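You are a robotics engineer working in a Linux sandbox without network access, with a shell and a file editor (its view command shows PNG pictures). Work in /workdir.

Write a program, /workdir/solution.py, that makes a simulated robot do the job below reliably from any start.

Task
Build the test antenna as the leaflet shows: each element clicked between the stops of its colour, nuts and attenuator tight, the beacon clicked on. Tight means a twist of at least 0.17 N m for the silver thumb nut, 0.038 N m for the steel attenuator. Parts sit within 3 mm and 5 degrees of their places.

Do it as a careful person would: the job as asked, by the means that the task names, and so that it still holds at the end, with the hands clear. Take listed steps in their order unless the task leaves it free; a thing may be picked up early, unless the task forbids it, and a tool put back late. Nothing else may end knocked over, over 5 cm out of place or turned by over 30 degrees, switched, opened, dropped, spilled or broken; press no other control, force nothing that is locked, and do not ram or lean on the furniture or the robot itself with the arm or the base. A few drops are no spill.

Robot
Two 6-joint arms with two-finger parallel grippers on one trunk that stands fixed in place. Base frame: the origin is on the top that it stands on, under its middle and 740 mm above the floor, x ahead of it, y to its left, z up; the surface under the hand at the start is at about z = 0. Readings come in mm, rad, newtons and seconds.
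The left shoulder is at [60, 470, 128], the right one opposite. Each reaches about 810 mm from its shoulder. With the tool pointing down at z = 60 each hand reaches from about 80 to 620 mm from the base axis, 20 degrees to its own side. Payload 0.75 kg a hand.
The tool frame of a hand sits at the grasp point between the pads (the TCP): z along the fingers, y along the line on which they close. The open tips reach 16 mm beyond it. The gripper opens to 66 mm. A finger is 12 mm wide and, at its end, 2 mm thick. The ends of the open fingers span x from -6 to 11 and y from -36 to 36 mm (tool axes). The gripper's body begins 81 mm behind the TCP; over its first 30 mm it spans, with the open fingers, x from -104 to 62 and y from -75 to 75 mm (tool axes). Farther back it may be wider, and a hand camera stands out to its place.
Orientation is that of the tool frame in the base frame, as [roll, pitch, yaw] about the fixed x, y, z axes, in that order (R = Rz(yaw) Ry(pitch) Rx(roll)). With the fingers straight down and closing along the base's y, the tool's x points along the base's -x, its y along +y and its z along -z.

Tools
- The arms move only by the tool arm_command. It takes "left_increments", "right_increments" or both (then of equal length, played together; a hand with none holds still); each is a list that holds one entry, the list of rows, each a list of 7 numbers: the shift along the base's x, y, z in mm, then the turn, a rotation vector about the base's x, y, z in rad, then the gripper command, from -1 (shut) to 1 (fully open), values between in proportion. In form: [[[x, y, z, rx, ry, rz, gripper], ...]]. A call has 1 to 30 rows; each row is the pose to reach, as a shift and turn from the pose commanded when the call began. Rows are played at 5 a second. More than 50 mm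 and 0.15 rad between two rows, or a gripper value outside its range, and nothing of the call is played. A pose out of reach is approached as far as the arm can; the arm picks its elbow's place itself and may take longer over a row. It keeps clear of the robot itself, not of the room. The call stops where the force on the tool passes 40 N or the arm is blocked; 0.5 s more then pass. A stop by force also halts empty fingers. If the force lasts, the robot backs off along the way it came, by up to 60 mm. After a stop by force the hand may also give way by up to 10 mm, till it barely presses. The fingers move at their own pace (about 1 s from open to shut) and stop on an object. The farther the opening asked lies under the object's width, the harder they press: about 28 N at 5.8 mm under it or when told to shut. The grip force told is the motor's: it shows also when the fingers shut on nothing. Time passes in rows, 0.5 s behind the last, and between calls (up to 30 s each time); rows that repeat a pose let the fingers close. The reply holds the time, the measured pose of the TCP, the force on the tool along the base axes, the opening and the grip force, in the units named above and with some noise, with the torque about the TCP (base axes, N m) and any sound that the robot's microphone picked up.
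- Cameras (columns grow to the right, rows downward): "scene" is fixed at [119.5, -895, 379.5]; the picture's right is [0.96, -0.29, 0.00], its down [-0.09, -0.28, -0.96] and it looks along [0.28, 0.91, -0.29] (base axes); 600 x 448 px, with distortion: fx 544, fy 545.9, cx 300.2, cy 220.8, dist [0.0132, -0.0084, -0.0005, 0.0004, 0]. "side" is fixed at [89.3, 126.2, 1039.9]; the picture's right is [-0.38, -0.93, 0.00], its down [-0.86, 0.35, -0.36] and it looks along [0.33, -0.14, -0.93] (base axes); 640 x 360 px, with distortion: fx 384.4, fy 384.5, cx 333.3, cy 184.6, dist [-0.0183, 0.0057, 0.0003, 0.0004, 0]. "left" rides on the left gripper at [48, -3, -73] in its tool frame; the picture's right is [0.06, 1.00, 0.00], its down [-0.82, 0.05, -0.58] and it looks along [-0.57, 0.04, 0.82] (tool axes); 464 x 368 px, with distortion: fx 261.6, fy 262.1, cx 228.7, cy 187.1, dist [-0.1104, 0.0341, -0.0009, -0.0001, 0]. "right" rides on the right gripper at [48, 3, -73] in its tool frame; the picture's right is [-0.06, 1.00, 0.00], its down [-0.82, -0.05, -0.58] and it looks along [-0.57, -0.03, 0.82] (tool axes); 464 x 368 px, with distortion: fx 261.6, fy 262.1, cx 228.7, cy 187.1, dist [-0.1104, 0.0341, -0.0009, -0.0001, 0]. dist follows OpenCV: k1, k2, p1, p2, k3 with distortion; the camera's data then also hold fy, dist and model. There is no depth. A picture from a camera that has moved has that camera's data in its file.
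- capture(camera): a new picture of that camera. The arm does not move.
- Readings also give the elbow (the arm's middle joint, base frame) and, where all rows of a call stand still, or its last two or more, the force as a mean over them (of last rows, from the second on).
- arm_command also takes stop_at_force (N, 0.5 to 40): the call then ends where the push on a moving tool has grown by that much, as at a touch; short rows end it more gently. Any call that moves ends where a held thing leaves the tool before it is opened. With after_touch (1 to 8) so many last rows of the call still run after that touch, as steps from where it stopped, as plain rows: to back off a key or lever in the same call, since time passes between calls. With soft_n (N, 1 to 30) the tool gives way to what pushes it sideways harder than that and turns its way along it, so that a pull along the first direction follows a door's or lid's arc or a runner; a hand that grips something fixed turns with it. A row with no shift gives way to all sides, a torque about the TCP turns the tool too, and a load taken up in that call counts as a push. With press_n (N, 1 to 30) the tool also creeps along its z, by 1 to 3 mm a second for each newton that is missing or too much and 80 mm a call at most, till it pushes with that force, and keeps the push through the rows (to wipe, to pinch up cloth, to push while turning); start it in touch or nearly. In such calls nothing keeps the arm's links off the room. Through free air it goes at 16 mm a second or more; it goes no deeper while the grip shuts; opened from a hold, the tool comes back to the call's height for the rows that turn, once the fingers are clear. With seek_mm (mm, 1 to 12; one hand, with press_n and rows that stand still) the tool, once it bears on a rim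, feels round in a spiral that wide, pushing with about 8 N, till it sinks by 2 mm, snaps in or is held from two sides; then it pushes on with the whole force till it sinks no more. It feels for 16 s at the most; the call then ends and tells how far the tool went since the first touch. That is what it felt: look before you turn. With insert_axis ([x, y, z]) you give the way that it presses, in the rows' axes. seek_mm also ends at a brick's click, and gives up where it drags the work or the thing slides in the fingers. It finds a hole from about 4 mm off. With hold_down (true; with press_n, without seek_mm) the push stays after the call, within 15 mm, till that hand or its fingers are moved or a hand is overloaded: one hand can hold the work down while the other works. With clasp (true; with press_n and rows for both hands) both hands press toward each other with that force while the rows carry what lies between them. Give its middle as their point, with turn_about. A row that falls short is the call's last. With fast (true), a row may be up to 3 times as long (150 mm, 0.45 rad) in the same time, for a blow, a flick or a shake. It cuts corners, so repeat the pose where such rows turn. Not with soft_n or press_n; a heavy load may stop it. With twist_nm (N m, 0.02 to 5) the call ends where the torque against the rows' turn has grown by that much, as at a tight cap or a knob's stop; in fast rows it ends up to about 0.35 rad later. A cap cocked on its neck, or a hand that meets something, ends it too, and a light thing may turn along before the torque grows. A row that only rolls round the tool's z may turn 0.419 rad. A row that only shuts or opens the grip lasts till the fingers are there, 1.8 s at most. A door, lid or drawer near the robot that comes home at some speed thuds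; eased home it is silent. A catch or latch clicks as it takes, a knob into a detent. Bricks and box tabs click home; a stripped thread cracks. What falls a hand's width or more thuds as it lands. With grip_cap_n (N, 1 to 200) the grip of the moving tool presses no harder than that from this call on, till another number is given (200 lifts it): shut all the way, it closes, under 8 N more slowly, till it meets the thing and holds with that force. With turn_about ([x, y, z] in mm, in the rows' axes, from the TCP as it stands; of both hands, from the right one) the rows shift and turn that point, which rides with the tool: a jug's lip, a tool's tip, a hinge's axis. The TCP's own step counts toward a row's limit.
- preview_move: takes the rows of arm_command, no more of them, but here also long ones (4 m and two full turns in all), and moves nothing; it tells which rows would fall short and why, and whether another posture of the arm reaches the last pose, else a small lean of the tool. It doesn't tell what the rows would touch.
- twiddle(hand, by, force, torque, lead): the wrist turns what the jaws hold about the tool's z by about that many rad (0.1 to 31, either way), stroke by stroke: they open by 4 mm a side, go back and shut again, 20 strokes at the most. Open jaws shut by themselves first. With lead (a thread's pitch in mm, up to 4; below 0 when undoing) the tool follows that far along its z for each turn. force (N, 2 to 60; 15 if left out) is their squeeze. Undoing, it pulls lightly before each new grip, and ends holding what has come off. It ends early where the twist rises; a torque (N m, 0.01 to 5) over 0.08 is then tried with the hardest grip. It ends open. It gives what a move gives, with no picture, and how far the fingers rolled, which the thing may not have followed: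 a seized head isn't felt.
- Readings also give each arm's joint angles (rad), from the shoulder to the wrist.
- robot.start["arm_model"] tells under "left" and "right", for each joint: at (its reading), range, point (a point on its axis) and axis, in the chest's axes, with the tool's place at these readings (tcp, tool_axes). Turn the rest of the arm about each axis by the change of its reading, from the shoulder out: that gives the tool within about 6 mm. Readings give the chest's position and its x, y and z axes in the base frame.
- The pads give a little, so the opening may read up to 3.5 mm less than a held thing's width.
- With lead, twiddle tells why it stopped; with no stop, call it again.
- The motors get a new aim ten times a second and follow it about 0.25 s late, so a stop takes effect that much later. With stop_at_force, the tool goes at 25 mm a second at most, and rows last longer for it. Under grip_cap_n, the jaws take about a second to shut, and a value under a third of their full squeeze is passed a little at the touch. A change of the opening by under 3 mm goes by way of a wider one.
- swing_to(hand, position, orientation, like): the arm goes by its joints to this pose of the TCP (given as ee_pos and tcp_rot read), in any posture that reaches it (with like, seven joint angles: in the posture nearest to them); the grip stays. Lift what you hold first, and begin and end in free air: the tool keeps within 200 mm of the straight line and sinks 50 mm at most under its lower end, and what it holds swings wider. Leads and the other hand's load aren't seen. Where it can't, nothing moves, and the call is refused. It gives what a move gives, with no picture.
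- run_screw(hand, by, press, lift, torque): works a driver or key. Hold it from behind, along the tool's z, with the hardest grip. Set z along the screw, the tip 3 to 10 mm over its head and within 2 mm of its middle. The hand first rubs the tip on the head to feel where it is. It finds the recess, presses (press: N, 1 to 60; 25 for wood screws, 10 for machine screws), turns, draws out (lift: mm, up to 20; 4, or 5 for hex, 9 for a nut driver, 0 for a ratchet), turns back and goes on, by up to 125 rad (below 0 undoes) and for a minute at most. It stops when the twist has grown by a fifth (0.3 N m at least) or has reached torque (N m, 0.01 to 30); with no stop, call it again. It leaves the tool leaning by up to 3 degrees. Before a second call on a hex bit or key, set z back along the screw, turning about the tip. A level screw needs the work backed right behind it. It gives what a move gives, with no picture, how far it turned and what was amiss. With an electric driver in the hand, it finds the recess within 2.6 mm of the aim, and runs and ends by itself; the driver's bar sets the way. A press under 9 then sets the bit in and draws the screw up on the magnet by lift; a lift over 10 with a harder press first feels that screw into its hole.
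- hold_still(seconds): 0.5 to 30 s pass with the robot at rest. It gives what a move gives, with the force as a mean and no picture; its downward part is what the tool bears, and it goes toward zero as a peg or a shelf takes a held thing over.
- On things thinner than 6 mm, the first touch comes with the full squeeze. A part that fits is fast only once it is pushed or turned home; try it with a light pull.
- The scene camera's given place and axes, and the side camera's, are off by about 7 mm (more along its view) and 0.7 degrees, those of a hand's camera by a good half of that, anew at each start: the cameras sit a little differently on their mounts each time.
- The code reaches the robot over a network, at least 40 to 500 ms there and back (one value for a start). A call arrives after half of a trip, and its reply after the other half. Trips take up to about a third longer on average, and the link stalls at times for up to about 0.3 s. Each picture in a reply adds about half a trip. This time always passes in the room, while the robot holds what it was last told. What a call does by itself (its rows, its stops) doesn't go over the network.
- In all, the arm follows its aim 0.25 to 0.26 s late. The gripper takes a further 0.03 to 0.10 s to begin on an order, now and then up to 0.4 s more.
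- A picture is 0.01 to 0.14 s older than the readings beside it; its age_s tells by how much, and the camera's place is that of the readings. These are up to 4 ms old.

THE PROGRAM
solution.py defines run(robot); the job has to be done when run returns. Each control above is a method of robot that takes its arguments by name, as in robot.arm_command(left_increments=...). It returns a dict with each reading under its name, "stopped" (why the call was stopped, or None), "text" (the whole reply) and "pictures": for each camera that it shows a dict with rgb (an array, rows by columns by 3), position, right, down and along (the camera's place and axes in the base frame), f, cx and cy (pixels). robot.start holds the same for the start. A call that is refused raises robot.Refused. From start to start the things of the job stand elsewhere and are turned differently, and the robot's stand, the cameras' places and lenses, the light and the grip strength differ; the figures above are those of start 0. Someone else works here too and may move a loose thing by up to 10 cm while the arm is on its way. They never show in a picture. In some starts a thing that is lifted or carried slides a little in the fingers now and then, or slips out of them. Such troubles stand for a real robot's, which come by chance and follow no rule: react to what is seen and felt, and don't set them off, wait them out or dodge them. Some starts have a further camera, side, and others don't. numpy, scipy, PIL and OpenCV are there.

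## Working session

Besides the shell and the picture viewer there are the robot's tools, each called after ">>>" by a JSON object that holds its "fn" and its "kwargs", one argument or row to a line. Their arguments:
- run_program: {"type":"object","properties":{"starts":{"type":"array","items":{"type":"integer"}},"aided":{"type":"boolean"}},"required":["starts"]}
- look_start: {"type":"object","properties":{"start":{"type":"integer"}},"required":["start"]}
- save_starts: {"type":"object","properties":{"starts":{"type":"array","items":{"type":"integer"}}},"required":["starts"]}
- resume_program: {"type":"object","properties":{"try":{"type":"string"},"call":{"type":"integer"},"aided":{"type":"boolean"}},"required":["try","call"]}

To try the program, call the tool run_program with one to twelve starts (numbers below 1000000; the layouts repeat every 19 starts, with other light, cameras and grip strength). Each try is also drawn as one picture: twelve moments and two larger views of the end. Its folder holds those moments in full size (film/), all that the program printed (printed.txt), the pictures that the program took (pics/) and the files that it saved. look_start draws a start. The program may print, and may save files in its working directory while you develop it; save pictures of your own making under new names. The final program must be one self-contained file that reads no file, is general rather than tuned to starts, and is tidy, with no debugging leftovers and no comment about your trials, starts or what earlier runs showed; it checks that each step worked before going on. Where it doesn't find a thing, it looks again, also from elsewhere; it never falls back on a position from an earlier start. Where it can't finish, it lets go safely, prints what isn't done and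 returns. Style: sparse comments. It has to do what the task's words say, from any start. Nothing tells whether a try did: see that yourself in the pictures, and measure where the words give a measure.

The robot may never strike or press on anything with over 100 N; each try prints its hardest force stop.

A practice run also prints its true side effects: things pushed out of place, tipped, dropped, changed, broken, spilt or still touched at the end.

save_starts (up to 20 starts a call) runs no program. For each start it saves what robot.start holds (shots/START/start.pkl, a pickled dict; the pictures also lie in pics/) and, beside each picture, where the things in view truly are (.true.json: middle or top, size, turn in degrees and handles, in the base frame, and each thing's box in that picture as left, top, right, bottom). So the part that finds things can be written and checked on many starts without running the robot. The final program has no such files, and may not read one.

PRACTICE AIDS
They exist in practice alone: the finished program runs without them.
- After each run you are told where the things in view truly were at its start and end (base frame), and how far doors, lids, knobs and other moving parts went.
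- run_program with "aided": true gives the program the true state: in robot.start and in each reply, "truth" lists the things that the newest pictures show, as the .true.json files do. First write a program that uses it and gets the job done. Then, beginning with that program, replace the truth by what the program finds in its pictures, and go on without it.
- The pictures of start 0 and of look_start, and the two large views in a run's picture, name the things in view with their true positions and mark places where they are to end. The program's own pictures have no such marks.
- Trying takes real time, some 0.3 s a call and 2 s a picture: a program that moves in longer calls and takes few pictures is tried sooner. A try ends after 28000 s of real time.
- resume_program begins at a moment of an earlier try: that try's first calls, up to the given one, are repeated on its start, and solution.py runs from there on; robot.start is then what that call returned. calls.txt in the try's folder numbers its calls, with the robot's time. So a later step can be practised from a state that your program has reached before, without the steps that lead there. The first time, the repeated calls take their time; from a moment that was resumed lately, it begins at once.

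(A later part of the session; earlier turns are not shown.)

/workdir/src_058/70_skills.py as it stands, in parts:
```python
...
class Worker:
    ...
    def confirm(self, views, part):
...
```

>>> {"fn": "run_program", "kwargs": {
  "starts": [297,298,299,300,301,302,303,304,305,306,311,320]
}}

```text
start 297: the program ran to its end; ended at 1323 s after 720 calls; force stops 0; side effects: none; picture: runs/058_start297/film.png
truly, at the start (base frame, mm): aluminium boom middle [273.0, -10.0, 24.0], turned -90.0 degrees; black post middle [187.0, 193.0, 9.0], turned 81.0 degrees; cream bush middle [151.0, 29.0, 6.0], turned -42.0 degrees; black post middle [440.0, -307.0, 31.0], turned 19.0 degrees; cream bush middle [125.0, -29.0, 6.0], turned -172.0 degrees; silver thumb nut middle [297.0, 237.0, 16.0], turned 77.0 degrees; silver thumb nut middle [316.0, -259.0, 15.0], turned -146.0 degrees; black reflector middle [507.0, -334.0, 16.0], turned 168.0 degrees; white dipole middle [479.0, 177.0, 28.0], turned 117.0 degrees; brown director middle [213.0, -252.0, 20.0], turned -147.0 degrees; red director middle [395.0, 352.0, 24.0], turned -123.0 degrees; orange director middle [496.0, -201.0, 19.0], turned 133.0 degrees; yellow director middle [528.0, 272.0, 16.0], turned -65.0 degrees; green director middle [209.0, -185.0, 16.0], turned -16.0 degrees; blue director middle [411.0, 248.0, 24.0], turned -87.0 degrees; purple director middle [212.0, 304.0, 16.0], turned 23.0 degrees
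truly, at the end (base frame, mm): aluminium boom middle [365.0, -10.0, 89.0], turned -90.0 degrees; black post middle [365.0, 165.0, 45.0], turned 172.0 degrees; cream bush middle [366.0, 166.0, 74.0], turned -26.0 degrees; black post middle [365.0, -187.0, 45.0], turned 4.0 degrees; cream bush middle [365.0, -187.0, 74.0], turned 172.0 degrees; silver thumb nut middle [365.0, 166.0, 102.0], turned -43.0 degrees; silver thumb nut middle [365.0, -186.0, 102.0], turned -134.0 degrees; black reflector middle [365.0, 128.0, 102.0], turned 89.0 degrees; white dipole middle [365.0, 92.0, 105.0], turned 90.0 degrees; brown director middle [365.0, 54.0, 102.0], turned 89.0 degrees; red director middle [365.0, 20.0, 102.0], turned 90.0 degrees; orange director middle [365.0, -14.0, 102.0], turned 88.0 degrees; yellow director middle [365.0, -48.0, 102.0], turned 91.0 degrees; green director middle [365.0, -82.0, 102.0], turned 89.0 degrees; blue director middle [365.0, -116.0, 102.0], turned 91.0 degrees; purple director middle [365.0, -150.0, 102.0], turned -89.0 degrees
The antenna is built.
END real 2301 calls 720 t1323 cpu 192

start 298: the program ran to its end; ended at 1405 s after 787 calls; force stops 0; side effects: none; picture: runs/058_start298/film.png
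truly, at the start (base frame, mm): aluminium boom middle [273.0, 40.0, 24.0], turned -90.0 degrees; black post middle [572.0, 295.0, 23.0], turned -164.0 degrees; cream bush middle [547.0, 366.0, 6.0], turned 8.0 degrees; black post middle [172.0, -264.0, 23.0], turned -14.0 degrees; cream bush middle [145.0, -313.0, 6.0], turned 93.0 degrees; silver thumb nut middle [311.0, 266.0, 15.0], turned 59.0 degrees; silver thumb nut middle [295.0, -196.0, 15.0], turned -90.0 degrees; black reflector middle [410.0, -255.0, 24.0], turned -34.0 degrees; white dipole middle [436.0, 201.0, 28.0], turned 173.0 degrees; brown director middle [328.0, -236.0, 24.0], turned 107.0 degrees; red director middle [226.0, 295.0, 24.0], turned 170.0 degrees; orange director middle [549.0, -211.0, 16.0], turned -71.0 degrees; yellow director middle [289.0, 400.0, 24.0], turned 127.0 degrees; green director middle [438.0, -113.0, 24.0], turned -46.0 degrees; blue director middle [306.0, 324.0, 24.0], turned -4.0 degrees; purple director middle [170.0, 151.0, 16.0], turned -158.0 degrees
truly, at the end (base frame, mm): aluminium boom middle [365.0, 38.0, 89.0], turned -90.0 degrees; black post middle [366.0, 215.0, 45.0], turned -75.0 degrees; cream bush middle [365.0, 215.0, 74.0], turned -37.0 degrees; black post middle [365.0, -137.0, 45.0], turned 91.0 degrees; cream bush middle [366.0, -136.0, 74.0], turned 165.0 degrees; silver thumb nut middle [366.0, 215.0, 102.0], turned 52.0 degrees; silver thumb nut middle [365.0, -137.0, 102.0], turned 81.0 degrees; black reflector middle [365.0, 176.0, 102.0], turned 91.0 degrees; white dipole middle [365.0, 140.0, 105.0], turned 90.0 degrees; brown director middle [365.0, 102.0, 102.0], turned -91.0 degrees; red director middle [365.0, 68.0, 102.0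], turned 90.0 degrees; orange director middle [365.0, 34.0, 102.0], turned -88.0 degrees; yellow director middle [365.0, 0.0, 102.0], turned 92.0 degrees; green director middle [365.0, -34.0, 102.0], turned 88.0 degrees; blue director middle [366.0, -68.0, 102.0], turned -90.0 degrees; purple director middle [366.0, -102.0, 102.0], turned 91.0 degrees
The antenna is built.
END real 2472 calls 787 t1405 cpu 190

start 299: the program ran to its end; ended at 1284 s after 741 calls; force stops 0; side effects: none; picture: runs/058_start299/film.png
truly, at the start (base frame, mm): aluminium boom middle [273.0, 40.0, 24.0], turned -90.0 degrees; black post middle [86.0, 152.0, 23.0], turned 31.0 degrees; cream bush middle [183.0, 233.0, 6.0], turned -82.0 degrees; black post middle [234.0, -91.0, 31.0], turned 53.0 degrees; cream bush middle [185.0, -272.0, 6.0], turned 42.0 degrees; silver thumb nut middle [283.0, 262.0, 15.0], turned -3.0 degrees; silver thumb nut middle [295.0, -196.0, 15.0], turned -90.0 degrees; black reflector middle [450.0, -126.0, 24.0], turned -164.0 degrees; white dipole middle [553.0, 310.0, 20.0], turned -19.0 degrees; brown director middle [193.0, 56.0, 16.0], turned -60.0 degrees; red director middle [188.0, 143.0, 16.0], turned -7.0 degrees; orange director middle [401.0, -227.0, 24.0], turned -178.0 degrees; yellow director middle [470.0, 268.0, 24.0], turned 23.0 degrees; green director middle [348.0, -242.0, 24.0], turned 103.0 degrees; blue director middle [389.0, 287.0, 24.0], turned 49.0 degrees; purple director middle [447.0, 176.0, 24.0], turned 119.0 degrees
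truly, at the end (base frame, mm): aluminium boom middle [365.0, 39.0, 89.0], turned -90.0 degrees; black post middle [365.0, 216.0, 45.0], turned -30.0 degrees; cream bush middle [365.0, 215.0, 74.0], turned 38.0 degrees; black post middle [365.0, -136.0, 45.0], turned 8.0 degrees; cream bush middle [366.0, -136.0, 74.0], turned -87.0 degrees; silver thumb nut middle [365.0, 216.0, 102.0], turned -19.0 degrees; silver thumb nut middle [365.0, -136.0, 102.0], turned 134.0 degrees; black reflector middle [365.0, 177.0, 102.0], turned 91.0 degrees; white dipole middle [365.0, 141.0, 105.0], turned -90.0 degrees; brown director middle [365.0, 103.0, 102.0], turned -90.0 degrees; red director middle [365.0, 69.0, 102.0], turned -90.0 degrees; orange director middle [365.0, 35.0, 102.0], turned 89.0 degrees; yellow director middle [365.0, 1.0, 102.0], turned -91.0 degrees; green director middle [365.0, -33.0, 102.0], turned -90.0 degrees; blue director middle [365.0, -67.0, 102.0], turned -90.0 degrees; purple director middle [365.0, -101.0, 102.0], turned -91.0 degrees
The antenna is built.
END real 2592 calls 741 t1284 cpu 295

start 300: the program ran to its end; ended at 1562 s after 810 calls; force stops 0; side effects: none; picture: runs/058_start300/film.png
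truly, at the start (base frame, mm): aluminium boom middle [197.0, -125.0, 14.0], turned 80.0 degrees; black post middle [556.0, 215.0, 23.0], turned -175.0 degrees; cream bush middle [163.0, 159.0, 6.0], turned -69.0 degrees; black post middle [291.0, -159.0, 31.0], turned 129.0 degrees; cream bush middle [493.0, 11.0, 11.0], turned -102.0 degrees; silver thumb nut middle [295.0, 176.0, 15.0], turned -90.0 degrees; silver thumb nut middle [295.0, -296.0, 15.0], turned -90.0 degrees; black reflector middle [529.0, -403.0, 16.0], turned -170.0 degrees; white dipole middle [455.0, 260.0, 29.0], turned 0.0 degrees; brown director middle [254.0, -362.0, 24.0], turned 74.0 degrees; red director middle [505.0, 278.0, 16.0], turned 135.0 degrees; orange director middle [466.0, -237.0, 24.0], turned 64.0 degrees; yellow director middle [468.0, 82.0, 24.0], turned 108.0 degrees; green director middle [335.0, -380.0, 25.0], turned 0.0 degrees; blue director middle [213.0, 173.0, 19.0], turned 37.0 degrees; purple director middle [173.0, 250.0, 16.0], turned -178.0 degrees
truly, at the end (base frame, mm): aluminium boom middle [365.0, -61.0, 89.0], turned -90.0 degrees; black post middle [365.0, 116.0, 45.0], turned 154.0 degrees; cream bush middle [365.0, 116.0, 74.0], turned -159.0 degrees; black post middle [365.0, -236.0, 45.0], turned 99.0 degrees; cream bush middle [364.0, -237.0, 74.0], turned -176.0 degrees; silver thumb nut middle [365.0, 116.0, 102.0], turned 71.0 degrees; silver thumb nut middle [365.0, -236.0, 102.0], turned -71.0 degrees; black reflector middle [365.0, 77.0, 102.0], turned -90.0 degrees; white dipole middle [365.0, 41.0, 105.0], turned 89.0 degrees; brown director middle [365.0, 3.0, 102.0], turned -91.0 degrees; red director middle [365.0, -31.0,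 102.0], turned 89.0 degrees; orange director middle [365.0, -65.0, 102.0], turned 91.0 degrees; yellow director middle [365.0, -99.0, 102.0], turned 91.0 degrees; green director middle [365.0, -133.0, 102.0], turned -89.0 degrees; blue director middle [364.0, -167.0, 102.0], turned -89.0 degrees; purple director middle [364.0, -201.0, 102.0], turned -89.0 degrees
The antenna is built.
END real 2610 calls 810 t1562 cpu 213

start 301: the program ran to its end; ended at 1515 s after 907 calls; force stops 0; side effects: none; picture: runs/058_start301/film.png
truly, at the start (base frame, mm): aluminium boom middle [273.0, -110.0, 24.0], turned -90.0 degrees; black post middle [145.0, 77.0, 23.0], turned -45.0 degrees; cream bush middle [466.0, 175.0, 14.0], turned -1.0 degrees; black post middle [306.0, -259.0, 31.0], turned -10.0 degrees; cream bush middle [498.0, -228.0, 6.0], turned -5.0 degrees; silver thumb nut middle [295.0, 126.0, 15.0], turned -90.0 degrees; silver thumb nut middle [304.0, -327.0, 15.0], turned 178.0 degrees; black reflector middle [493.0, -319.0, 19.0], turned 19.0 degrees; white dipole middle [500.0, 117.0, 22.0], turned 83.0 degrees; brown director middle [438.0, -396.0, 24.0], turned -18.0 degrees; red director middle [527.0, 234.0, 16.0], turned 89.0 degrees; orange director middle [235.0, -268.0, 24.0], turned -7.0 degrees; yellow director middle [490.0, 33.0, 19.0], turned 34.0 degrees; green director middle [219.0, -417.0, 19.0], turned 88.0 degrees; blue director middle [218.0, 34.0, 19.0], turned -14.0 degrees; purple director middle [167.0, -108.0, 16.0], turned 155.0 degrees
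truly, at the end (base frame, mm): aluminium boom middle [365.0, -110.0, 89.0], turned -90.0 degrees; black post middle [366.0, 66.0, 45.0], turned 98.0 degrees; cream bush middle [366.0, 66.0, 74.0], turned 112.0 degrees; black post middle [365.0, -287.0, 45.0], turned -26.0 degrees; cream bush middle [364.0, -287.0, 74.0], turned -155.0 degrees; silver thumb nut middle [366.0, 66.0, 102.0], turned 55.0 degrees; silver thumb nut middle [365.0, -286.0, 102.0], turned -134.0 degrees; black reflector middle [366.0, 28.0, 102.0], turned 91.0 degrees; white dipole middle [366.0, -8.0, 105.0], turned 90.0 degrees; brown director middle [365.0, -46.0, 102.0], turned 91.0 degrees; red director middle [365.0, -80.0, 102.0], turned -92.0 degrees; orange director middle [365.0, -114.0, 102.0], turned -92.0 degrees; yellow director middle [365.0, -148.0, 102.0], turned -92.0 degrees; green director middle [365.0, -182.0, 102.0], turned -88.0 degrees; blue director middle [365.0, -216.0, 102.0], turned -89.0 degrees; purple director middle [364.0, -250.0, 102.0], turned 89.0 degrees
The antenna is built.
END real 2734 calls 907 t1515 cpu 174

start 302: the program ran to its end; ended at 1385 s after 827 calls; force stops 0; side effects: none; picture: runs/058_start302/film.png
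truly, at the start (base frame, mm): aluminium boom middle [273.0, -110.0, 24.0], turned -90.0 degrees; black post middle [116.0, -3.0, 23.0], turned -67.0 degrees; cream bush middle [231.0, 128.0, 14.0], turned 38.0 degrees; black post middle [463.0, -230.0, 31.0], turned -47.0 degrees; cream bush middle [394.0, -350.0, 14.0], turned 0.0 degrees; silver thumb nut middle [295.0, 126.0, 15.0], turned -90.0 degrees; silver thumb nut middle [305.0, -340.0, 16.0], turned 56.0 degrees; black reflector middle [463.0, -397.0, 24.0], turned -171.0 degrees; white dipole middle [549.0, 211.0, 20.0], turned 44.0 degrees; brown director middle [436.0, -288.0, 24.0], turned 28.0 degrees; red director middle [473.0, -36.0, 24.0], turned 5.0 degrees; orange director middle [219.0, -419.0, 19.0], turned -107.0 degrees; yellow director middle [457.0, 40.0, 24.0], turned 96.0 degrees; green director middle [526.0, -449.0, 16.0], turned 118.0 degrees; blue director middle [343.0, 179.0, 24.0], turned 95.0 degrees; purple director middle [192.0, -62.0, 16.0], turned 58.0 degrees
truly, at the end (base frame, mm): aluminium boom middle [365.0, -110.0, 89.0], turned -90.0 degrees; black post middle [365.0, 67.0, 45.0], turned 8.0 degrees; cream bush middle [365.0, 66.0, 74.0], turned 173.0 degrees; black post middle [365.0, -285.0, 45.0], turned 53.0 degrees; cream bush middle [365.0, -286.0, 74.0], turned 53.0 degrees; silver thumb nut middle [366.0, 66.0, 102.0], turned 30.0 degrees; silver thumb nut middle [365.0, -286.0, 102.0], turned 90.0 degrees; black reflector middle [365.0, 28.0, 102.0], turned 91.0 degrees; white dipole middle [365.0, -8.0, 105.0], turned 90.0 degrees; brown director middle [365.0, -46.0, 102.0], turned -89.0 degrees; red director middle [365.0, -80.0, 102.0], turned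 -89.0 degrees; orange director middle [365.0, -114.0, 102.0], turned 89.0 degrees; yellow director middle [365.0, -148.0, 102.0], turned 88.0 degrees; green director middle [365.0, -182.0, 102.0], turned 89.0 degrees; blue director middle [365.0, -216.0, 102.0], turned 89.0 degrees; purple director middle [365.0, -250.0, 102.0], turned -89.0 degrees
The antenna is built.
END real 2306 calls 827 t1385 cpu 180

start 303: the program ran to its end; ended at 1368 s after 755 calls; force stops 0; side effects: none; picture: runs/058_start303/film.png
truly, at the start (base frame, mm): aluminium boom middle [188.0, -63.0, 14.0], turned 100.0 degrees; black post middle [456.0, -15.0, 31.0], turned -134.0 degrees; cream bush middle [293.0, 64.0, 14.0], turned 123.0 degrees; black post middle [262.0, -183.0, 31.0], turned 122.0 degrees; cream bush middle [281.0, -255.0, 14.0], turned -91.0 degrees; silver thumb nut middle [295.0, 126.0, 15.0], turned -90.0 degrees; silver thumb nut middle [295.0, -346.0, 15.0], turned -90.0 degrees; black reflector middle [182.0, -330.0, 16.0], turned -20.0 degrees; white dipole middle [438.0, 138.0, 28.0], turned 114.0 degrees; brown director middle [368.0, -396.0, 24.0], turned -63.0 degrees; red director middle [534.0, 142.0, 16.0], turned -65.0 degrees; orange director middle [239.0, -334.0, 24.0], turned -120.0 degrees; yellow director middle [176.0, 216.0, 16.0], turned 79.0 degrees; green director middle [240.0, -448.0, 24.0], turned 4.0 degrees; blue director middle [293.0, -81.0, 24.0], turned -72.0 degrees; purple director middle [304.0, 175.0, 24.0], turned -128.0 degrees
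truly, at the end (base frame, mm): aluminium boom middle [365.0, -110.0, 89.0], turned -90.0 degrees; black post middle [365.0, 65.0, 45.0], turned -98.0 degrees; cream bush middle [366.0, 65.0, 74.0], turned -140.0 degrees; black post middle [365.0, -286.0, 45.0], turned 96.0 degrees; cream bush middle [365.0, -286.0, 74.0], turned -172.0 degrees; silver thumb nut middle [366.0, 66.0, 102.0], turned 17.0 degrees; silver thumb nut middle [365.0, -286.0, 102.0], turned -57.0 degrees; black reflector middle [365.0, 28.0, 102.0], turned 89.0 degrees; white dipole middle [365.0, -8.0, 105.0], turned 90.0 degrees; brown director middle [365.0, -46.0, 102.0], turned 88.0 degrees; red director middle [365.0, -80.0, 102.0], turned -91.0 degrees; orange director middle [365.0, -114.0, 102.0], turned 91.0 degrees; yellow director middle [365.0, -148.0, 102.0], turned -88.0 degrees; green director middle [365.0, -182.0, 102.0], turned 91.0 degrees; blue director middle [365.0, -216.0, 102.0], turned -89.0 degrees; purple director middle [365.0, -250.0, 102.0], turned 91.0 degrees
The antenna is built.
END real 2748 calls 755 t1368 cpu 290

start 304: the program ran to its end; ended at 1363 s after 781 calls; force stops 0; side effects: none; picture: runs/058_start304/film.png
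truly, at the start (base frame, mm): aluminium boom middle [273.0, -60.0, 24.0], turned -90.0 degrees; black post middle [468.0, 127.0, 31.0], turned 162.0 degrees; cream bush middle [273.0, 290.0, 14.0], turned 176.0 degrees; black post middle [448.0, -60.0, 31.0], turned -137.0 degrees; cream bush middle [611.0, -321.0, 6.0], turned 44.0 degrees; silver thumb nut middle [295.0, 176.0, 15.0], turned -90.0 degrees; silver thumb nut middle [295.0, -296.0, 15.0], turned -90.0 degrees; black reflector middle [463.0, -347.0, 24.0], turned -14.0 degrees; white dipole middle [518.0, 189.0, 22.0], turned 84.0 degrees; brown director middle [381.0, -306.0, 24.0], turned -103.0 degrees; red director middle [210.0, 56.0, 20.0], turned -79.0 degrees; orange director middle [229.0, -251.0, 24.0], turned -150.0 degrees; yellow director middle [497.0, 271.0, 19.0], turned -57.0 degrees; green director middle [187.0, -155.0, 16.0], turned -145.0 degrees; blue director middle [316.0, 224.0, 24.0], turned -134.0 degrees; purple director middle [505.0, 62.0, 20.0], turned -57.0 degrees
truly, at the end (base frame, mm): aluminium boom middle [365.0, -60.0, 89.0], turned -90.0 degrees; black post middle [364.0, 116.0, 45.0], turned 146.0 degrees; cream bush middle [364.0, 117.0, 74.0], turned -62.0 degrees; black post middle [365.0, -236.0, 45.0], turned -2.0 degrees; cream bush middle [366.0, -235.0, 74.0], turned 114.0 degrees; silver thumb nut middle [365.0, 116.0, 102.0], turned -1.0 degrees; silver thumb nut middle [365.0, -236.0, 102.0], turned -96.0 degrees; black reflector middle [365.0, 78.0, 102.0], turned 91.0 degrees; white dipole middle [365.0, 42.0, 105.0], turned 90.0 degrees; brown director middle [365.0, 4.0, 102.0], turned 91.0 degrees; red director middle [365.0, -30.0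, 102.0], turned 91.0 degrees; orange director middle [365.0, -64.0, 102.0], turned -91.0 degrees; yellow director middle [365.0, -98.0, 102.0], turned -89.0 degrees; green director middle [365.0, -132.0, 102.0], turned 90.0 degrees; blue director middle [365.0, -166.0, 102.0], turned -90.0 degrees; purple director middle [365.0, -200.0, 102.0], turned 92.0 degrees
The antenna is built.
END real 2761 calls 781 t1363 cpu 299

start 305: the program ran to its end; ended at 1582 s after 838 calls; force stops 0; side effects: none; picture: runs/058_start305/film.png
truly, at the start (base frame, mm): aluminium boom middle [273.0, 40.0, 24.0], turned -90.0 degrees; black post middle [154.0, 259.0, 23.0], turned 96.0 degrees; cream bush middle [237.0, 255.0, 14.0], turned -11.0 degrees; black post middle [502.0, 107.0, 23.0], turned -18.0 degrees; cream bush middle [323.0, -303.0, 14.0], turned -79.0 degrees; silver thumb nut middle [295.0, 276.0, 15.0], turned -90.0 degrees; silver thumb nut middle [295.0, -196.0, 15.0], turned -90.0 degrees; black reflector middle [206.0, -213.0, 16.0], turned 121.0 degrees; white dipole middle [192.0, 312.0, 20.0], turned 70.0 degrees; brown director middle [516.0, -263.0, 16.0], turned 17.0 degrees; red director middle [205.0, 65.0, 16.0], turned -7.0 degrees; orange director middle [473.0, -259.0, 24.0], turned -15.0 degrees; yellow director middle [363.0, 282.0, 24.0], turned -156.0 degrees; green director middle [502.0, -24.0, 16.0], turned 172.0 degrees; blue director middle [500.0, 355.0, 16.0], turned 171.0 degrees; purple director middle [365.0, 393.0, 24.0], turned 167.0 degrees
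truly, at the end (base frame, mm): aluminium boom middle [365.0, 39.0, 89.0], turned -90.0 degrees; black post middle [366.0, 215.0, 45.0], turned -128.0 degrees; cream bush middle [366.0, 215.0, 74.0], turned 94.0 degrees; black post middle [365.0, -136.0, 45.0], turned -68.0 degrees; cream bush middle [366.0, -136.0, 74.0], turned -3.0 degrees; silver thumb nut middle [366.0, 216.0, 102.0], turned -65.0 degrees; silver thumb nut middle [365.0, -136.0, 102.0], turned 131.0 degrees; black reflector middle [365.0, 177.0, 102.0], turned -90.0 degrees; white dipole middle [365.0, 141.0, 105.0], turned 90.0 degrees; brown director middle [365.0, 103.0, 102.0], turned -90.0 degrees; red director middle [365.0, 69.0, 102.0], turned -90.0 degrees; orange director middle [365.0, 35.0, 102.0], turned 91.0 degrees; yellow director middle [365.0, 1.0, 102.0], turned -89.0 degrees; green director middle [364.0, -33.0, 102.0], turned 89.0 degrees; blue director middle [364.0, -67.0, 102.0], turned 90.0 degrees; purple director middle [364.0, -101.0, 102.0], turned 90.0 degrees
The antenna is built.
END real 2652 calls 838 t1582 cpu 201

start 306: the program ran to its end; ended at 1406 s after 751 calls; force stops 0; side effects: none; picture: runs/058_start306/film.png
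truly, at the start (base frame, mm): aluminium boom middle [273.0, -110.0, 24.0], turned -90.0 degrees; black post middle [168.0, 3.0, 23.0], turned 12.0 degrees; cream bush middle [113.0, -44.0, 6.0], turned -111.0 degrees; black post middle [382.0, -352.0, 31.0], turned 122.0 degrees; cream bush middle [131.0, -154.0, 6.0], turned -127.0 degrees; silver thumb nut middle [306.0, 114.0, 15.0], turned -136.0 degrees; silver thumb nut middle [295.0, -346.0, 15.0], turned -90.0 degrees; black reflector middle [434.0, -460.0, 24.0], turned 66.0 degrees; white dipole middle [196.0, 234.0, 20.0], turned -22.0 degrees; brown director middle [499.0, -278.0, 20.0], turned -82.0 degrees; red director middle [529.0, 154.0, 16.0], turned 10.0 degrees; orange director middle [500.0, -397.0, 16.0], turned -176.0 degrees; yellow director middle [194.0, 143.0, 16.0], turned 7.0 degrees; green director middle [236.0, -424.0, 24.0], turned 1.0 degrees; blue director middle [359.0, 253.0, 24.0], turned -115.0 degrees; purple director middle [240.0, 126.0, 24.0], turned 34.0 degrees
truly, at the end (base frame, mm): aluminium boom middle [365.0, -111.0, 89.0], turned -90.0 degrees; black post middle [365.0, 65.0, 45.0], turned 53.0 degrees; cream bush middle [365.0, 66.0, 74.0], turned -72.0 degrees; black post middle [365.0, -286.0, 45.0], turned 140.0 degrees; cream bush middle [365.0, -286.0, 74.0], turned -172.0 degrees; silver thumb nut middle [366.0, 66.0, 102.0], turned -73.0 degrees; silver thumb nut middle [365.0, -286.0, 102.0], turned -44.0 degrees; black reflector middle [366.0, 27.0, 102.0], turned 90.0 degrees; white dipole middle [366.0, -9.0, 105.0], turned -90.0 degrees; brown director middle [365.0, -47.0, 102.0], turned -90.0 degrees; red director middle [365.0, -81.0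, 102.0], turned -90.0 degrees; orange director middle [365.0, -115.0, 102.0], turned -90.0 degrees; yellow director middle [365.0, -149.0, 102.0], turned -89.0 degrees; green director middle [365.0, -183.0, 102.0], turned 91.0 degrees; blue director middle [365.0, -217.0, 102.0], turned -91.0 degrees; purple director middle [364.0, -251.0, 102.0], turned -88.0 degrees
The antenna is built.
END real 2322 calls 751 t1406 cpu 177

start 311: the program ran to its end; ended at 1633 s after 950 calls; force stops 0; side effects: none; picture: runs/058_start311/film.png
truly, at the start (base frame, mm): aluminium boom middle [273.0, -60.0, 24.0], turned -90.0 degrees; black post middle [478.0, 35.0, 31.0], turned -81.0 degrees; cream bush middle [165.0, 141.0, 6.0], turned -122.0 degrees; black post middle [191.0, -326.0, 23.0], turned -44.0 degrees; cream bush middle [462.0, -185.0, 14.0], turned -178.0 degrees; silver thumb nut middle [299.0, 158.0, 15.0], turned 11.0 degrees; silver thumb nut middle [280.0, -282.0, 15.0], turned 87.0 degrees; black reflector middle [529.0, -331.0, 16.0], turned -115.0 degrees; white dipole middle [418.0, 284.0, 28.0], turned 125.0 degrees; brown director middle [185.0, -397.0, 16.0], turned -147.0 degrees; red director middle [183.0, 183.0, 7.0], turned 49.0 degrees; orange director middle [175.0, -252.0, 16.0], turned 60.0 degrees; yellow director middle [508.0, 206.0, 16.0], turned -91.0 degrees; green director middle [421.0, -317.0, 24.0], turned 171.0 degrees; blue director middle [349.0, 221.0, 24.0], turned -44.0 degrees; purple director middle [207.0, 289.0, 16.0], turned 36.0 degrees
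truly, at the end (base frame, mm): aluminium boom middle [365.0, -59.0, 89.0], turned -90.0 degrees; black post middle [365.0, 116.0, 45.0], turned -156.0 degrees; cream bush middle [365.0, 116.0, 74.0], turned -152.0 degrees; black post middle [365.0, -236.0, 45.0], turned -152.0 degrees; cream bush middle [365.0, -236.0, 74.0], turned 151.0 degrees; silver thumb nut middle [365.0, 116.0, 102.0], turned -148.0 degrees; silver thumb nut middle [365.0, -236.0, 102.0], turned -8.0 degrees; black reflector middle [365.0, 79.0, 102.0], turned -90.0 degrees; white dipole middle [365.0, 43.0, 105.0], turned -91.0 degrees; brown director middle [365.0, 5.0, 102.0], turned 89.0 degrees; red director middle [365.0, -29.0, 102.0], turned -89.0 degrees; orange director middle [365.0, -63.0, 102.0], turned 91.0 degrees; yellow director middle [365.0, -97.0, 102.0], turned -88.0 degrees; green director middle [365.0, -131.0, 102.0], turned -90.0 degrees; blue director middle [365.0, -165.0, 102.0], turned -88.0 degrees; purple director middle [365.0, -199.0, 102.0], turned 92.0 degrees
The antenna is built.
END real 3065 calls 950 t1633 cpu 345

start 320: the program ran to its end; ended at 1327 s after 804 calls; force stops 0; side effects: none; picture: runs/058_start320/film.png
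truly, at the start (base frame, mm): aluminium boom middle [273.0, -110.0, 24.0], turned -90.0 degrees; black post middle [145.0, 77.0, 23.0], turned -45.0 degrees; cream bush middle [466.0, 175.0, 14.0], turned -1.0 degrees; black post middle [306.0, -259.0, 31.0], turned -10.0 degrees; cream bush middle [498.0, -228.0, 6.0], turned -5.0 degrees; silver thumb nut middle [295.0, 126.0, 15.0], turned -90.0 degrees; silver thumb nut middle [304.0, -327.0, 15.0], turned 178.0 degrees; black reflector middle [493.0, -319.0, 19.0], turned 19.0 degrees; white dipole middle [500.0, 117.0, 22.0], turned 83.0 degrees; brown director middle [438.0, -396.0, 24.0], turned -18.0 degrees; red director middle [527.0, 234.0, 16.0], turned 89.0 degrees; orange director middle [235.0, -268.0, 24.0], turned -7.0 degrees; yellow director middle [490.0, 33.0, 19.0], turned 34.0 degrees; green director middle [219.0, -417.0, 19.0], turned 88.0 degrees; blue director middle [218.0, 34.0, 19.0], turned -14.0 degrees; purple director middle [167.0, -108.0, 16.0], turned 155.0 degrees
truly, at the end (base frame, mm): aluminium boom middle [364.0, -110.0, 89.0], turned -90.0 degrees; black post middle [365.0, 67.0, 45.0], turned 104.0 degrees; cream bush middle [365.0, 67.0, 74.0], turned 107.0 degrees; black post middle [365.0, -285.0, 45.0], turned -25.0 degrees; cream bush middle [364.0, -286.0, 74.0], turned -157.0 degrees; silver thumb nut middle [365.0, 66.0, 102.0], turned 17.0 degrees; silver thumb nut middle [365.0, -286.0, 102.0], turned -126.0 degrees; black reflector middle [364.0, 28.0, 102.0], turned 91.0 degrees; white dipole middle [364.0, -8.0, 105.0], turned 90.0 degrees; brown director middle [364.0, -46.0, 102.0], turned 90.0 degrees; red director middle [364.0, -80.0, 102.0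], turned 90.0 degrees; orange director middle [364.0, -114.0, 102.0], turned -92.0 degrees; yellow director middle [364.0, -148.0, 102.0], turned -91.0 degrees; green director middle [364.0, -182.0, 102.0], turned -89.0 degrees; blue director middle [364.0, -216.0, 102.0], turned -89.0 degrees; purple director middle [364.0, -250.0, 102.0], turned 89.0 degrees
The antenna is built.
END real 2209 calls 804 t1327 cpu 163
```

```bash
cd /workdir; python3 chk.py 058; for d in runs/058_*; do echo "== $d"; grep -h "Trouble\|STOP\|HEARD" $d/trace.txt | cut -c1-150; done; cat chk.py
```

```text
297 snap-pop 10 pops 0 thud 0 crack 0 conf 0.78 | nut[0.2] 0.16 0.25 0.31 | nut[-1.7] 0.21 0.26 0.39 | att[0.4] 0.07 0.09 0.22 | ['The antenna is built.']
298 snap-pop 10 pops 2 thud 0 crack 0 conf 0.74 | nut[-1.6] 0.14 0.23 0.28 | nut[-1.1] 0.22 0.34 0.42 | att[0.8] -0.03 0.10 0.10 | ['The antenna is built.']
299 snap-pop 10 pops 0 thud 0 crack 0 conf 0.78 | nut[-1.2] 0.11 0.25 0.32 | nut[0.2] 0.13 0.22 0.24 | att[0.4] 0.08 0.11 0.15 | ['The antenna is built.']
300 snap-pop 10 pops 2 thud 0 crack 0 conf 0.74 | nut[-1.2] 0.06 0.28 0.36 | nut[-1.0] 0.21 0.31 0.25 | att[0.7] -0.01 0.08 0.22 | ['The antenna is built.']
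301 snap-pop 10 pops 1 thud 0 crack 0 conf 0.66 | nut[-6.7] 0.13 0.32 0.31 | nut[-0.4] 0.19 0.24 0.28 | att[0.3] 0.06 0.08 0.11 | ['The antenna is built.']
302 snap-pop 10 pops 3 thud 0 crack 0 conf 0.79 | nut[-0.1] 0.21 0.31 0.36 | nut[-0.4] 0.20 0.23 0.32 | att[0.6] 0.06 0.12 0.19 | ['The antenna is built.']
303 snap-pop 10 pops 2 thud 0 crack 0 conf 0.75 | nut[-0.1] 0.17 0.27 0.31 | nut[0.2] 0.12 0.23 0.30 | att[0.8] 0.04 0.07 0.21 | ['The antenna is built.']
304 snap-pop 10 pops 1 thud 0 crack 0 conf 0.75 | nut[0.2] 0.14 0.22 0.32 | nut[-1.3] 0.16 0.32 0.32 | att[0.7] -0.01 0.08 0.20 | ['The antenna is built.']
305 snap-pop 10 pops 2 thud 0 crack 0 conf 0.68 | nut[-1.2] 0.18 0.25 0.29 | nut[0.0] 0.21 0.26 0.29 | att[0.4] 0.10 0.08 0.22 | ['The antenna is built.']
306 snap-pop 10 pops 1 thud 0 crack 0 conf 0.72 | nut[-1.4] -0.00 0.24 0.35 | nut[-0.4] 0.20 0.25 0.33 | att[0.6] 0.06 0.09 0.10 | ['The antenna is built.']
311 snap-pop 10 pops 2 thud 0 crack 0 conf 0.80 | nut[-1.8] 0.14 0.30 0.31 | nut[0.2] 0.18 0.23 0.34 | att[0.7] 0.04 0.10 0.11 | ['The antenna is built.']
320 snap-pop 10 pops 4 thud 0 crack 0 conf 0.75 | nut[-0.1] 0.20 0.26 0.32 | nut[-0.2] 0.19 0.26 0.37 | att[1.0] 0.07 0.10 0.14 | ['The antenna is built.']
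== runs/058_start297
== runs/058_start298
Trouble: the nut is no longer where it was
   HEARD 689 pop
Trouble: an element came loose
   HEARD 713 pop
   STOP 713 stopped in row 22 (left hand): the held thing left the tool; the commanded pose is now the measured one
Trouble: an element came loose
== runs/058_start299
== runs/058_start300
   HEARD 711 pop
Trouble: an element came loose
   HEARD 750 pop
Trouble: an element came loose
== runs/058_start301
Trouble: the hand fell short of its aim
Trouble: the hand fell short of its aim
Trouble: the nut is no longer where it was
Trouble: the yellow element is no longer where it was
   STOP 783 stopped in row 5 (right hand): the held thing left the tool; the commanded pose is now the measured one
   HEARD 842 pop
Trouble: an element came loose
== runs/058_start302
   HEARD 665 pop
Trouble: an element came loose
   HEARD 675 pop
   HEARD 766 pop
Trouble: an element came loose
== runs/058_start303
   HEARD 655 pop
Trouble: an element came loose
   HEARD 680 pop
Trouble: an element came loose
== runs/058_start304
   HEARD 699 pop
Trouble: an element came loose
== runs/058_start305
   HEARD 697 pop
Trouble: an element came loose
   HEARD 741 pop
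Trouble: an element came loose
== runs/058_start306
Trouble: the bush is no longer where it was
   HEARD 622 pop
== runs/058_start311
Trouble: the red element is no longer where it was
Trouble: the yellow element doesn't go on
   HEARD 853 pop
Trouble: an element came loose
   HEARD 878 pop
Trouble: an element came loose
== runs/058_start320
   HEARD 604 pop
Trouble: an element came loose
   HEARD 635 pop
Trouble: an element came loose
   HEARD 686 pop
Trouble: an element came loose
   STOP 736 stopped in row 6 (right hand): the held thing left the tool; the commanded pose is now the measured one
   HEARD 783 snap, pop
import sys,glob,re,pickle
for d in sorted(glob.glob(f'runs/{sys.argv[1]}_*')):
    L=open(d+'/trace.txt').read().split('\n')
    out=[];seq=[];kind=None
    for l in L:
        m=re.match(r'\d+ t\d+ carry (\w+)',l)
        if m: kind=m.group(1)
        m=re.match(r'\s+\d+ turn (\S+) \w+ .* M(\S+)',l)
        if m: seq.append((float(m.group(1)),-float(m.group(2))))
        if ' confirm ' in l and seq and prev.split()[1:2]==['turn']:
            out.append('%s[%.1f] %s'%(kind[:3],seq[-1][0],' '.join('%.2f'%s[1] for s in seq[-3:]))); seq=[]
        prev=l
    log=pickle.load(open(d+'/log.pkl','rb'))
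    h=' '.join(str(r.get('heard') or '') for n,k,r in log if isinstance(r,dict))
    conf=[float(l.split()[2]) for l in L if ' confirm ' in l]
    print(d[-3:],'snap-pop',h.count('snap')-h.count('pop'),'pops',h.count('pop'),'thud',h.count('thud'),'crack',h.count('crack'),'conf %.2f'%min(conf or [0]),'|',' | '.join(out), '|', [l for l in L if l.startswith(('The ant','Not done'))])
```

```bash
cd /workdir && ls runs/058_start297/film; python3 - <<'E'
import cv2,glob,numpy as np
ims=[]
for d in sorted(glob.glob('runs/058_*')):
    f=sorted(glob.glob(d+'/d*confirm.jpg'))[-1]; im=cv2.imread(f); im=cv2.resize(im,(348,276)); cv2.putText(im,d[-3:],(5,20),0,.7,(0,255,255),2); ims.append(im)
cv2.imwrite('v/m.png',np.vstack([np.hstack(ims[i:i+4]) for i in (0,4,8)]))
E
tail -42 runs/058_start320/trace.txt | cut -c1-120; grep -n -B8 -A6 "fell short" runs/058_start301/trace.txt | cut -c1-130
```

```text
00_0s.png
01_38s.png
02_69s.png
03_142s.png
04_233s.png
05_335s.png
06_418s.png
07_575s.png
08_793s.png
09_1037s.png
10_1153s.png
11_1323s.png
  691 sight 0.74 -0.2,0.2,1.8 r -0.2,-0.3,-1.0
  695 grip 0.0,0.5,2.4 F -6,-9,-0 M0.01 q-2.17 g 20.9 pop
  696 lower 2 -0.1,-0.2,2.0 F -7,-10,-0 M-0.00 q-2.17 g 20.9 
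  697 bear 4 0.1,-0.4,0.1 F -4,-7,2 M0.03 q-2.17 g 20.9 snap
  700 confirm 0.82 -0.2,0.4,1.0 r -0.3,-0.4,-0.5
  702 sight 0.65 -0.1,0.5,-0.9 r -0.1,-0.0,-0.0
  716 centred -0.1,-0.0,2.8 F -3,-3,-1 M-0.01 q-0.60 g 23.9 
  719 turn 8.4 False 0.4,0.9,15.8 F 3,5,5 M-0.06 q2.80 g 14.2 
  728 centred -0.5,-0.2,0.4 F 1,2,1 M-0.02 q-0.61 g 24.0 
  731 turn 5.0 False 0.0,0.0,12.4 F -3,-5,1 M-0.00 q2.79 g 14.3 
  734 centred 0.3,-0.1,-1.7 F 4,7,2 M0.02 q-0.63 g 23.4 
   STOP 736 stopped in row 6 (right hand): the held thing left the tool; the commanded pose is now the measured one
  737 turn 4.8 True 0.1,1.2,13.8 F -4,-6,-1 M0.02 q-0.46 g 13.9 
  743 centred -0.0,0.2,0.7 F 0,0,-2 M-0.04 q-0.64 g 23.9 
  746 turn 1.4 False -0.1,-0.2,9.5 F -5,-8,0 M0.01 q2.76 g 13.9 
  757 centred 0.0,0.1,1.0 F -10,-15,-6 M0.02 q-0.81 g 23.8 
  760 turn 1.2 False -0.1,1.5,15.8 F -6,-9,0 M-0.07 q-0.67 g 12.6 
  761 turn 1.1 False 0.3,1.9,15.7 F 4,5,14 M-0.10 q-0.53 g 12.6 
  762 turn 1.0 False 0.9,2.0,15.3 F 3,5,15 M-0.14 q-0.39 g 12.7 
  766 confirm 0.80 -0.1,0.7,-0.0 r -0.5,-0.2,0.0
766 t1258 carry beacon True right p12 c1.2/0.8 o18 [450. -59.  28.] [366. 102. 166.]
  769 sight 0.79 -0.3,-0.2,0.0 r 0.2,0.1,0.0
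  771 sight 0.86 0.0,0.0,0.1 r 0.3,0.2,0.0
  773 grip -0.3,-0.8,-0.2 F 2,1,-1 M-0.03 q1.24 g 20.5 
  777 hold 0.92 0.5,0.0,-0.2 r -0.6,1.1,-0.1
  777 aim 0.69 -0.1,0.7,0.0 r -0.0,-0.0,-0.0
  781 over -0.3,-0.2,12.1 F -4,-6,-1 M-0.05 q-2.14 g 20.1 
  782 lower 2 0.2,0.4,2.9 F 9,16,5 M-0.02 q-2.12 g 20.1 
   HEARD 783 snap, pop
  783 bear 4 1.7,0.6,-1.0 F 3,5,7 M-0.03 q-2.12 g 20.1 snap, pop
  786 confirm 0.92 -0.1,1.1,1.3 r -0.2,0.1,0.0
  788 sight 0.80 0.1,0.8,1.1 r -0.1,-0.3,-0.5
  793 grip 0.8,-0.0,1.4 F 5,7,6 M0.01 q-2.17 g 21.0 snap, popsnap
  794 lower 1 -0.0,-0.2,1.2 F 5,8,5 M0.02 q-2.17 g 21.0 
  795 bear 4 -0.1,-0.3,1.0 F -7,-10,0 M0.04 q-2.17 g 21.0 
  796 bear 7 0.0,-0.1,0.9 F 6,10,15 M0.05 q-2.17 g 21.0 
  797 bear 10 -0.1,-0.1,0.8 F -1,-2,9 M0.01 q-2.17 g 21.0 
  798 bear 14 -0.1,-0.2,0.7 F -1,-1,11 M0.02 q-2.17 g 21.0 
  799 bear 18 -0.0,-0.1,0.6 F 3,5,18 M-0.01 q-2.17 g 21.0 
  802 confirm 0.84 -0.2,0.7,0.0 r -0.3,-0.3,0.0
The antenna is built.
END real 2209 calls 804 t1327 cpu 163
123-  324 turn -1.7 False 0.4,-0.5,3.5 F -2,3,4 M-0.05 q-0.59 g 23.9 
124-  325 turn -1.9 False 0.2,-0.5,2.6 F -0,-3,7 M-0.02 q-0.73 g 23.9 
125-  326 turn -2.0 False 0.2,-0.6,1.7 F -4,5,2 M-0.06 q-0.88 g 23.9 
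126-  327 turn -2.2 False 0.2,-0.4,0.5 F 1,-1,8 M0.01 q-1.03 g 22.3 
127-  328 turn -2.3 False 0.1,-0.4,0.1 F -6,8,1 M-0.07 q-1.17 g 22.3 
128-  329 turn -2.5 False 0.1,-0.4,0.1 F -5,7,2 M-0.10 q-1.31 g 22.3 
129-  330 turn -2.6 False 0.4,-0.2,0.1 F -1,2,4 M-0.29 q-1.43 g 22.6 
130-  331 turn -2.7 False 1.7,0.3,0.1 F -3,4,2 M-0.35 q-1.55 g 22.3 
131:Trouble: the hand fell short of its aim
132:Trouble: the hand fell short of its aim
133-  338 sight 0.83 -0.4,-0.6,-5.4 r -0.3,0.0,-0.0
134-Trouble: the nut is no longer where it was
135-  343 in place 0.77 [364. 175.  96.] T1
136-  345 sight 0.83 -0.2,0.1,-0.7 r -0.1,0.0,-0.0
137-  350 centred -0.2,-0.2,-0.9 F 3,-3,0 M0.02 q-0.45 g 34.6 
138-  353 turn -2.9 False 0.3,-1.0,2.7 F -4,5,2 M-0.06 q-0.60 g 24.0 
```

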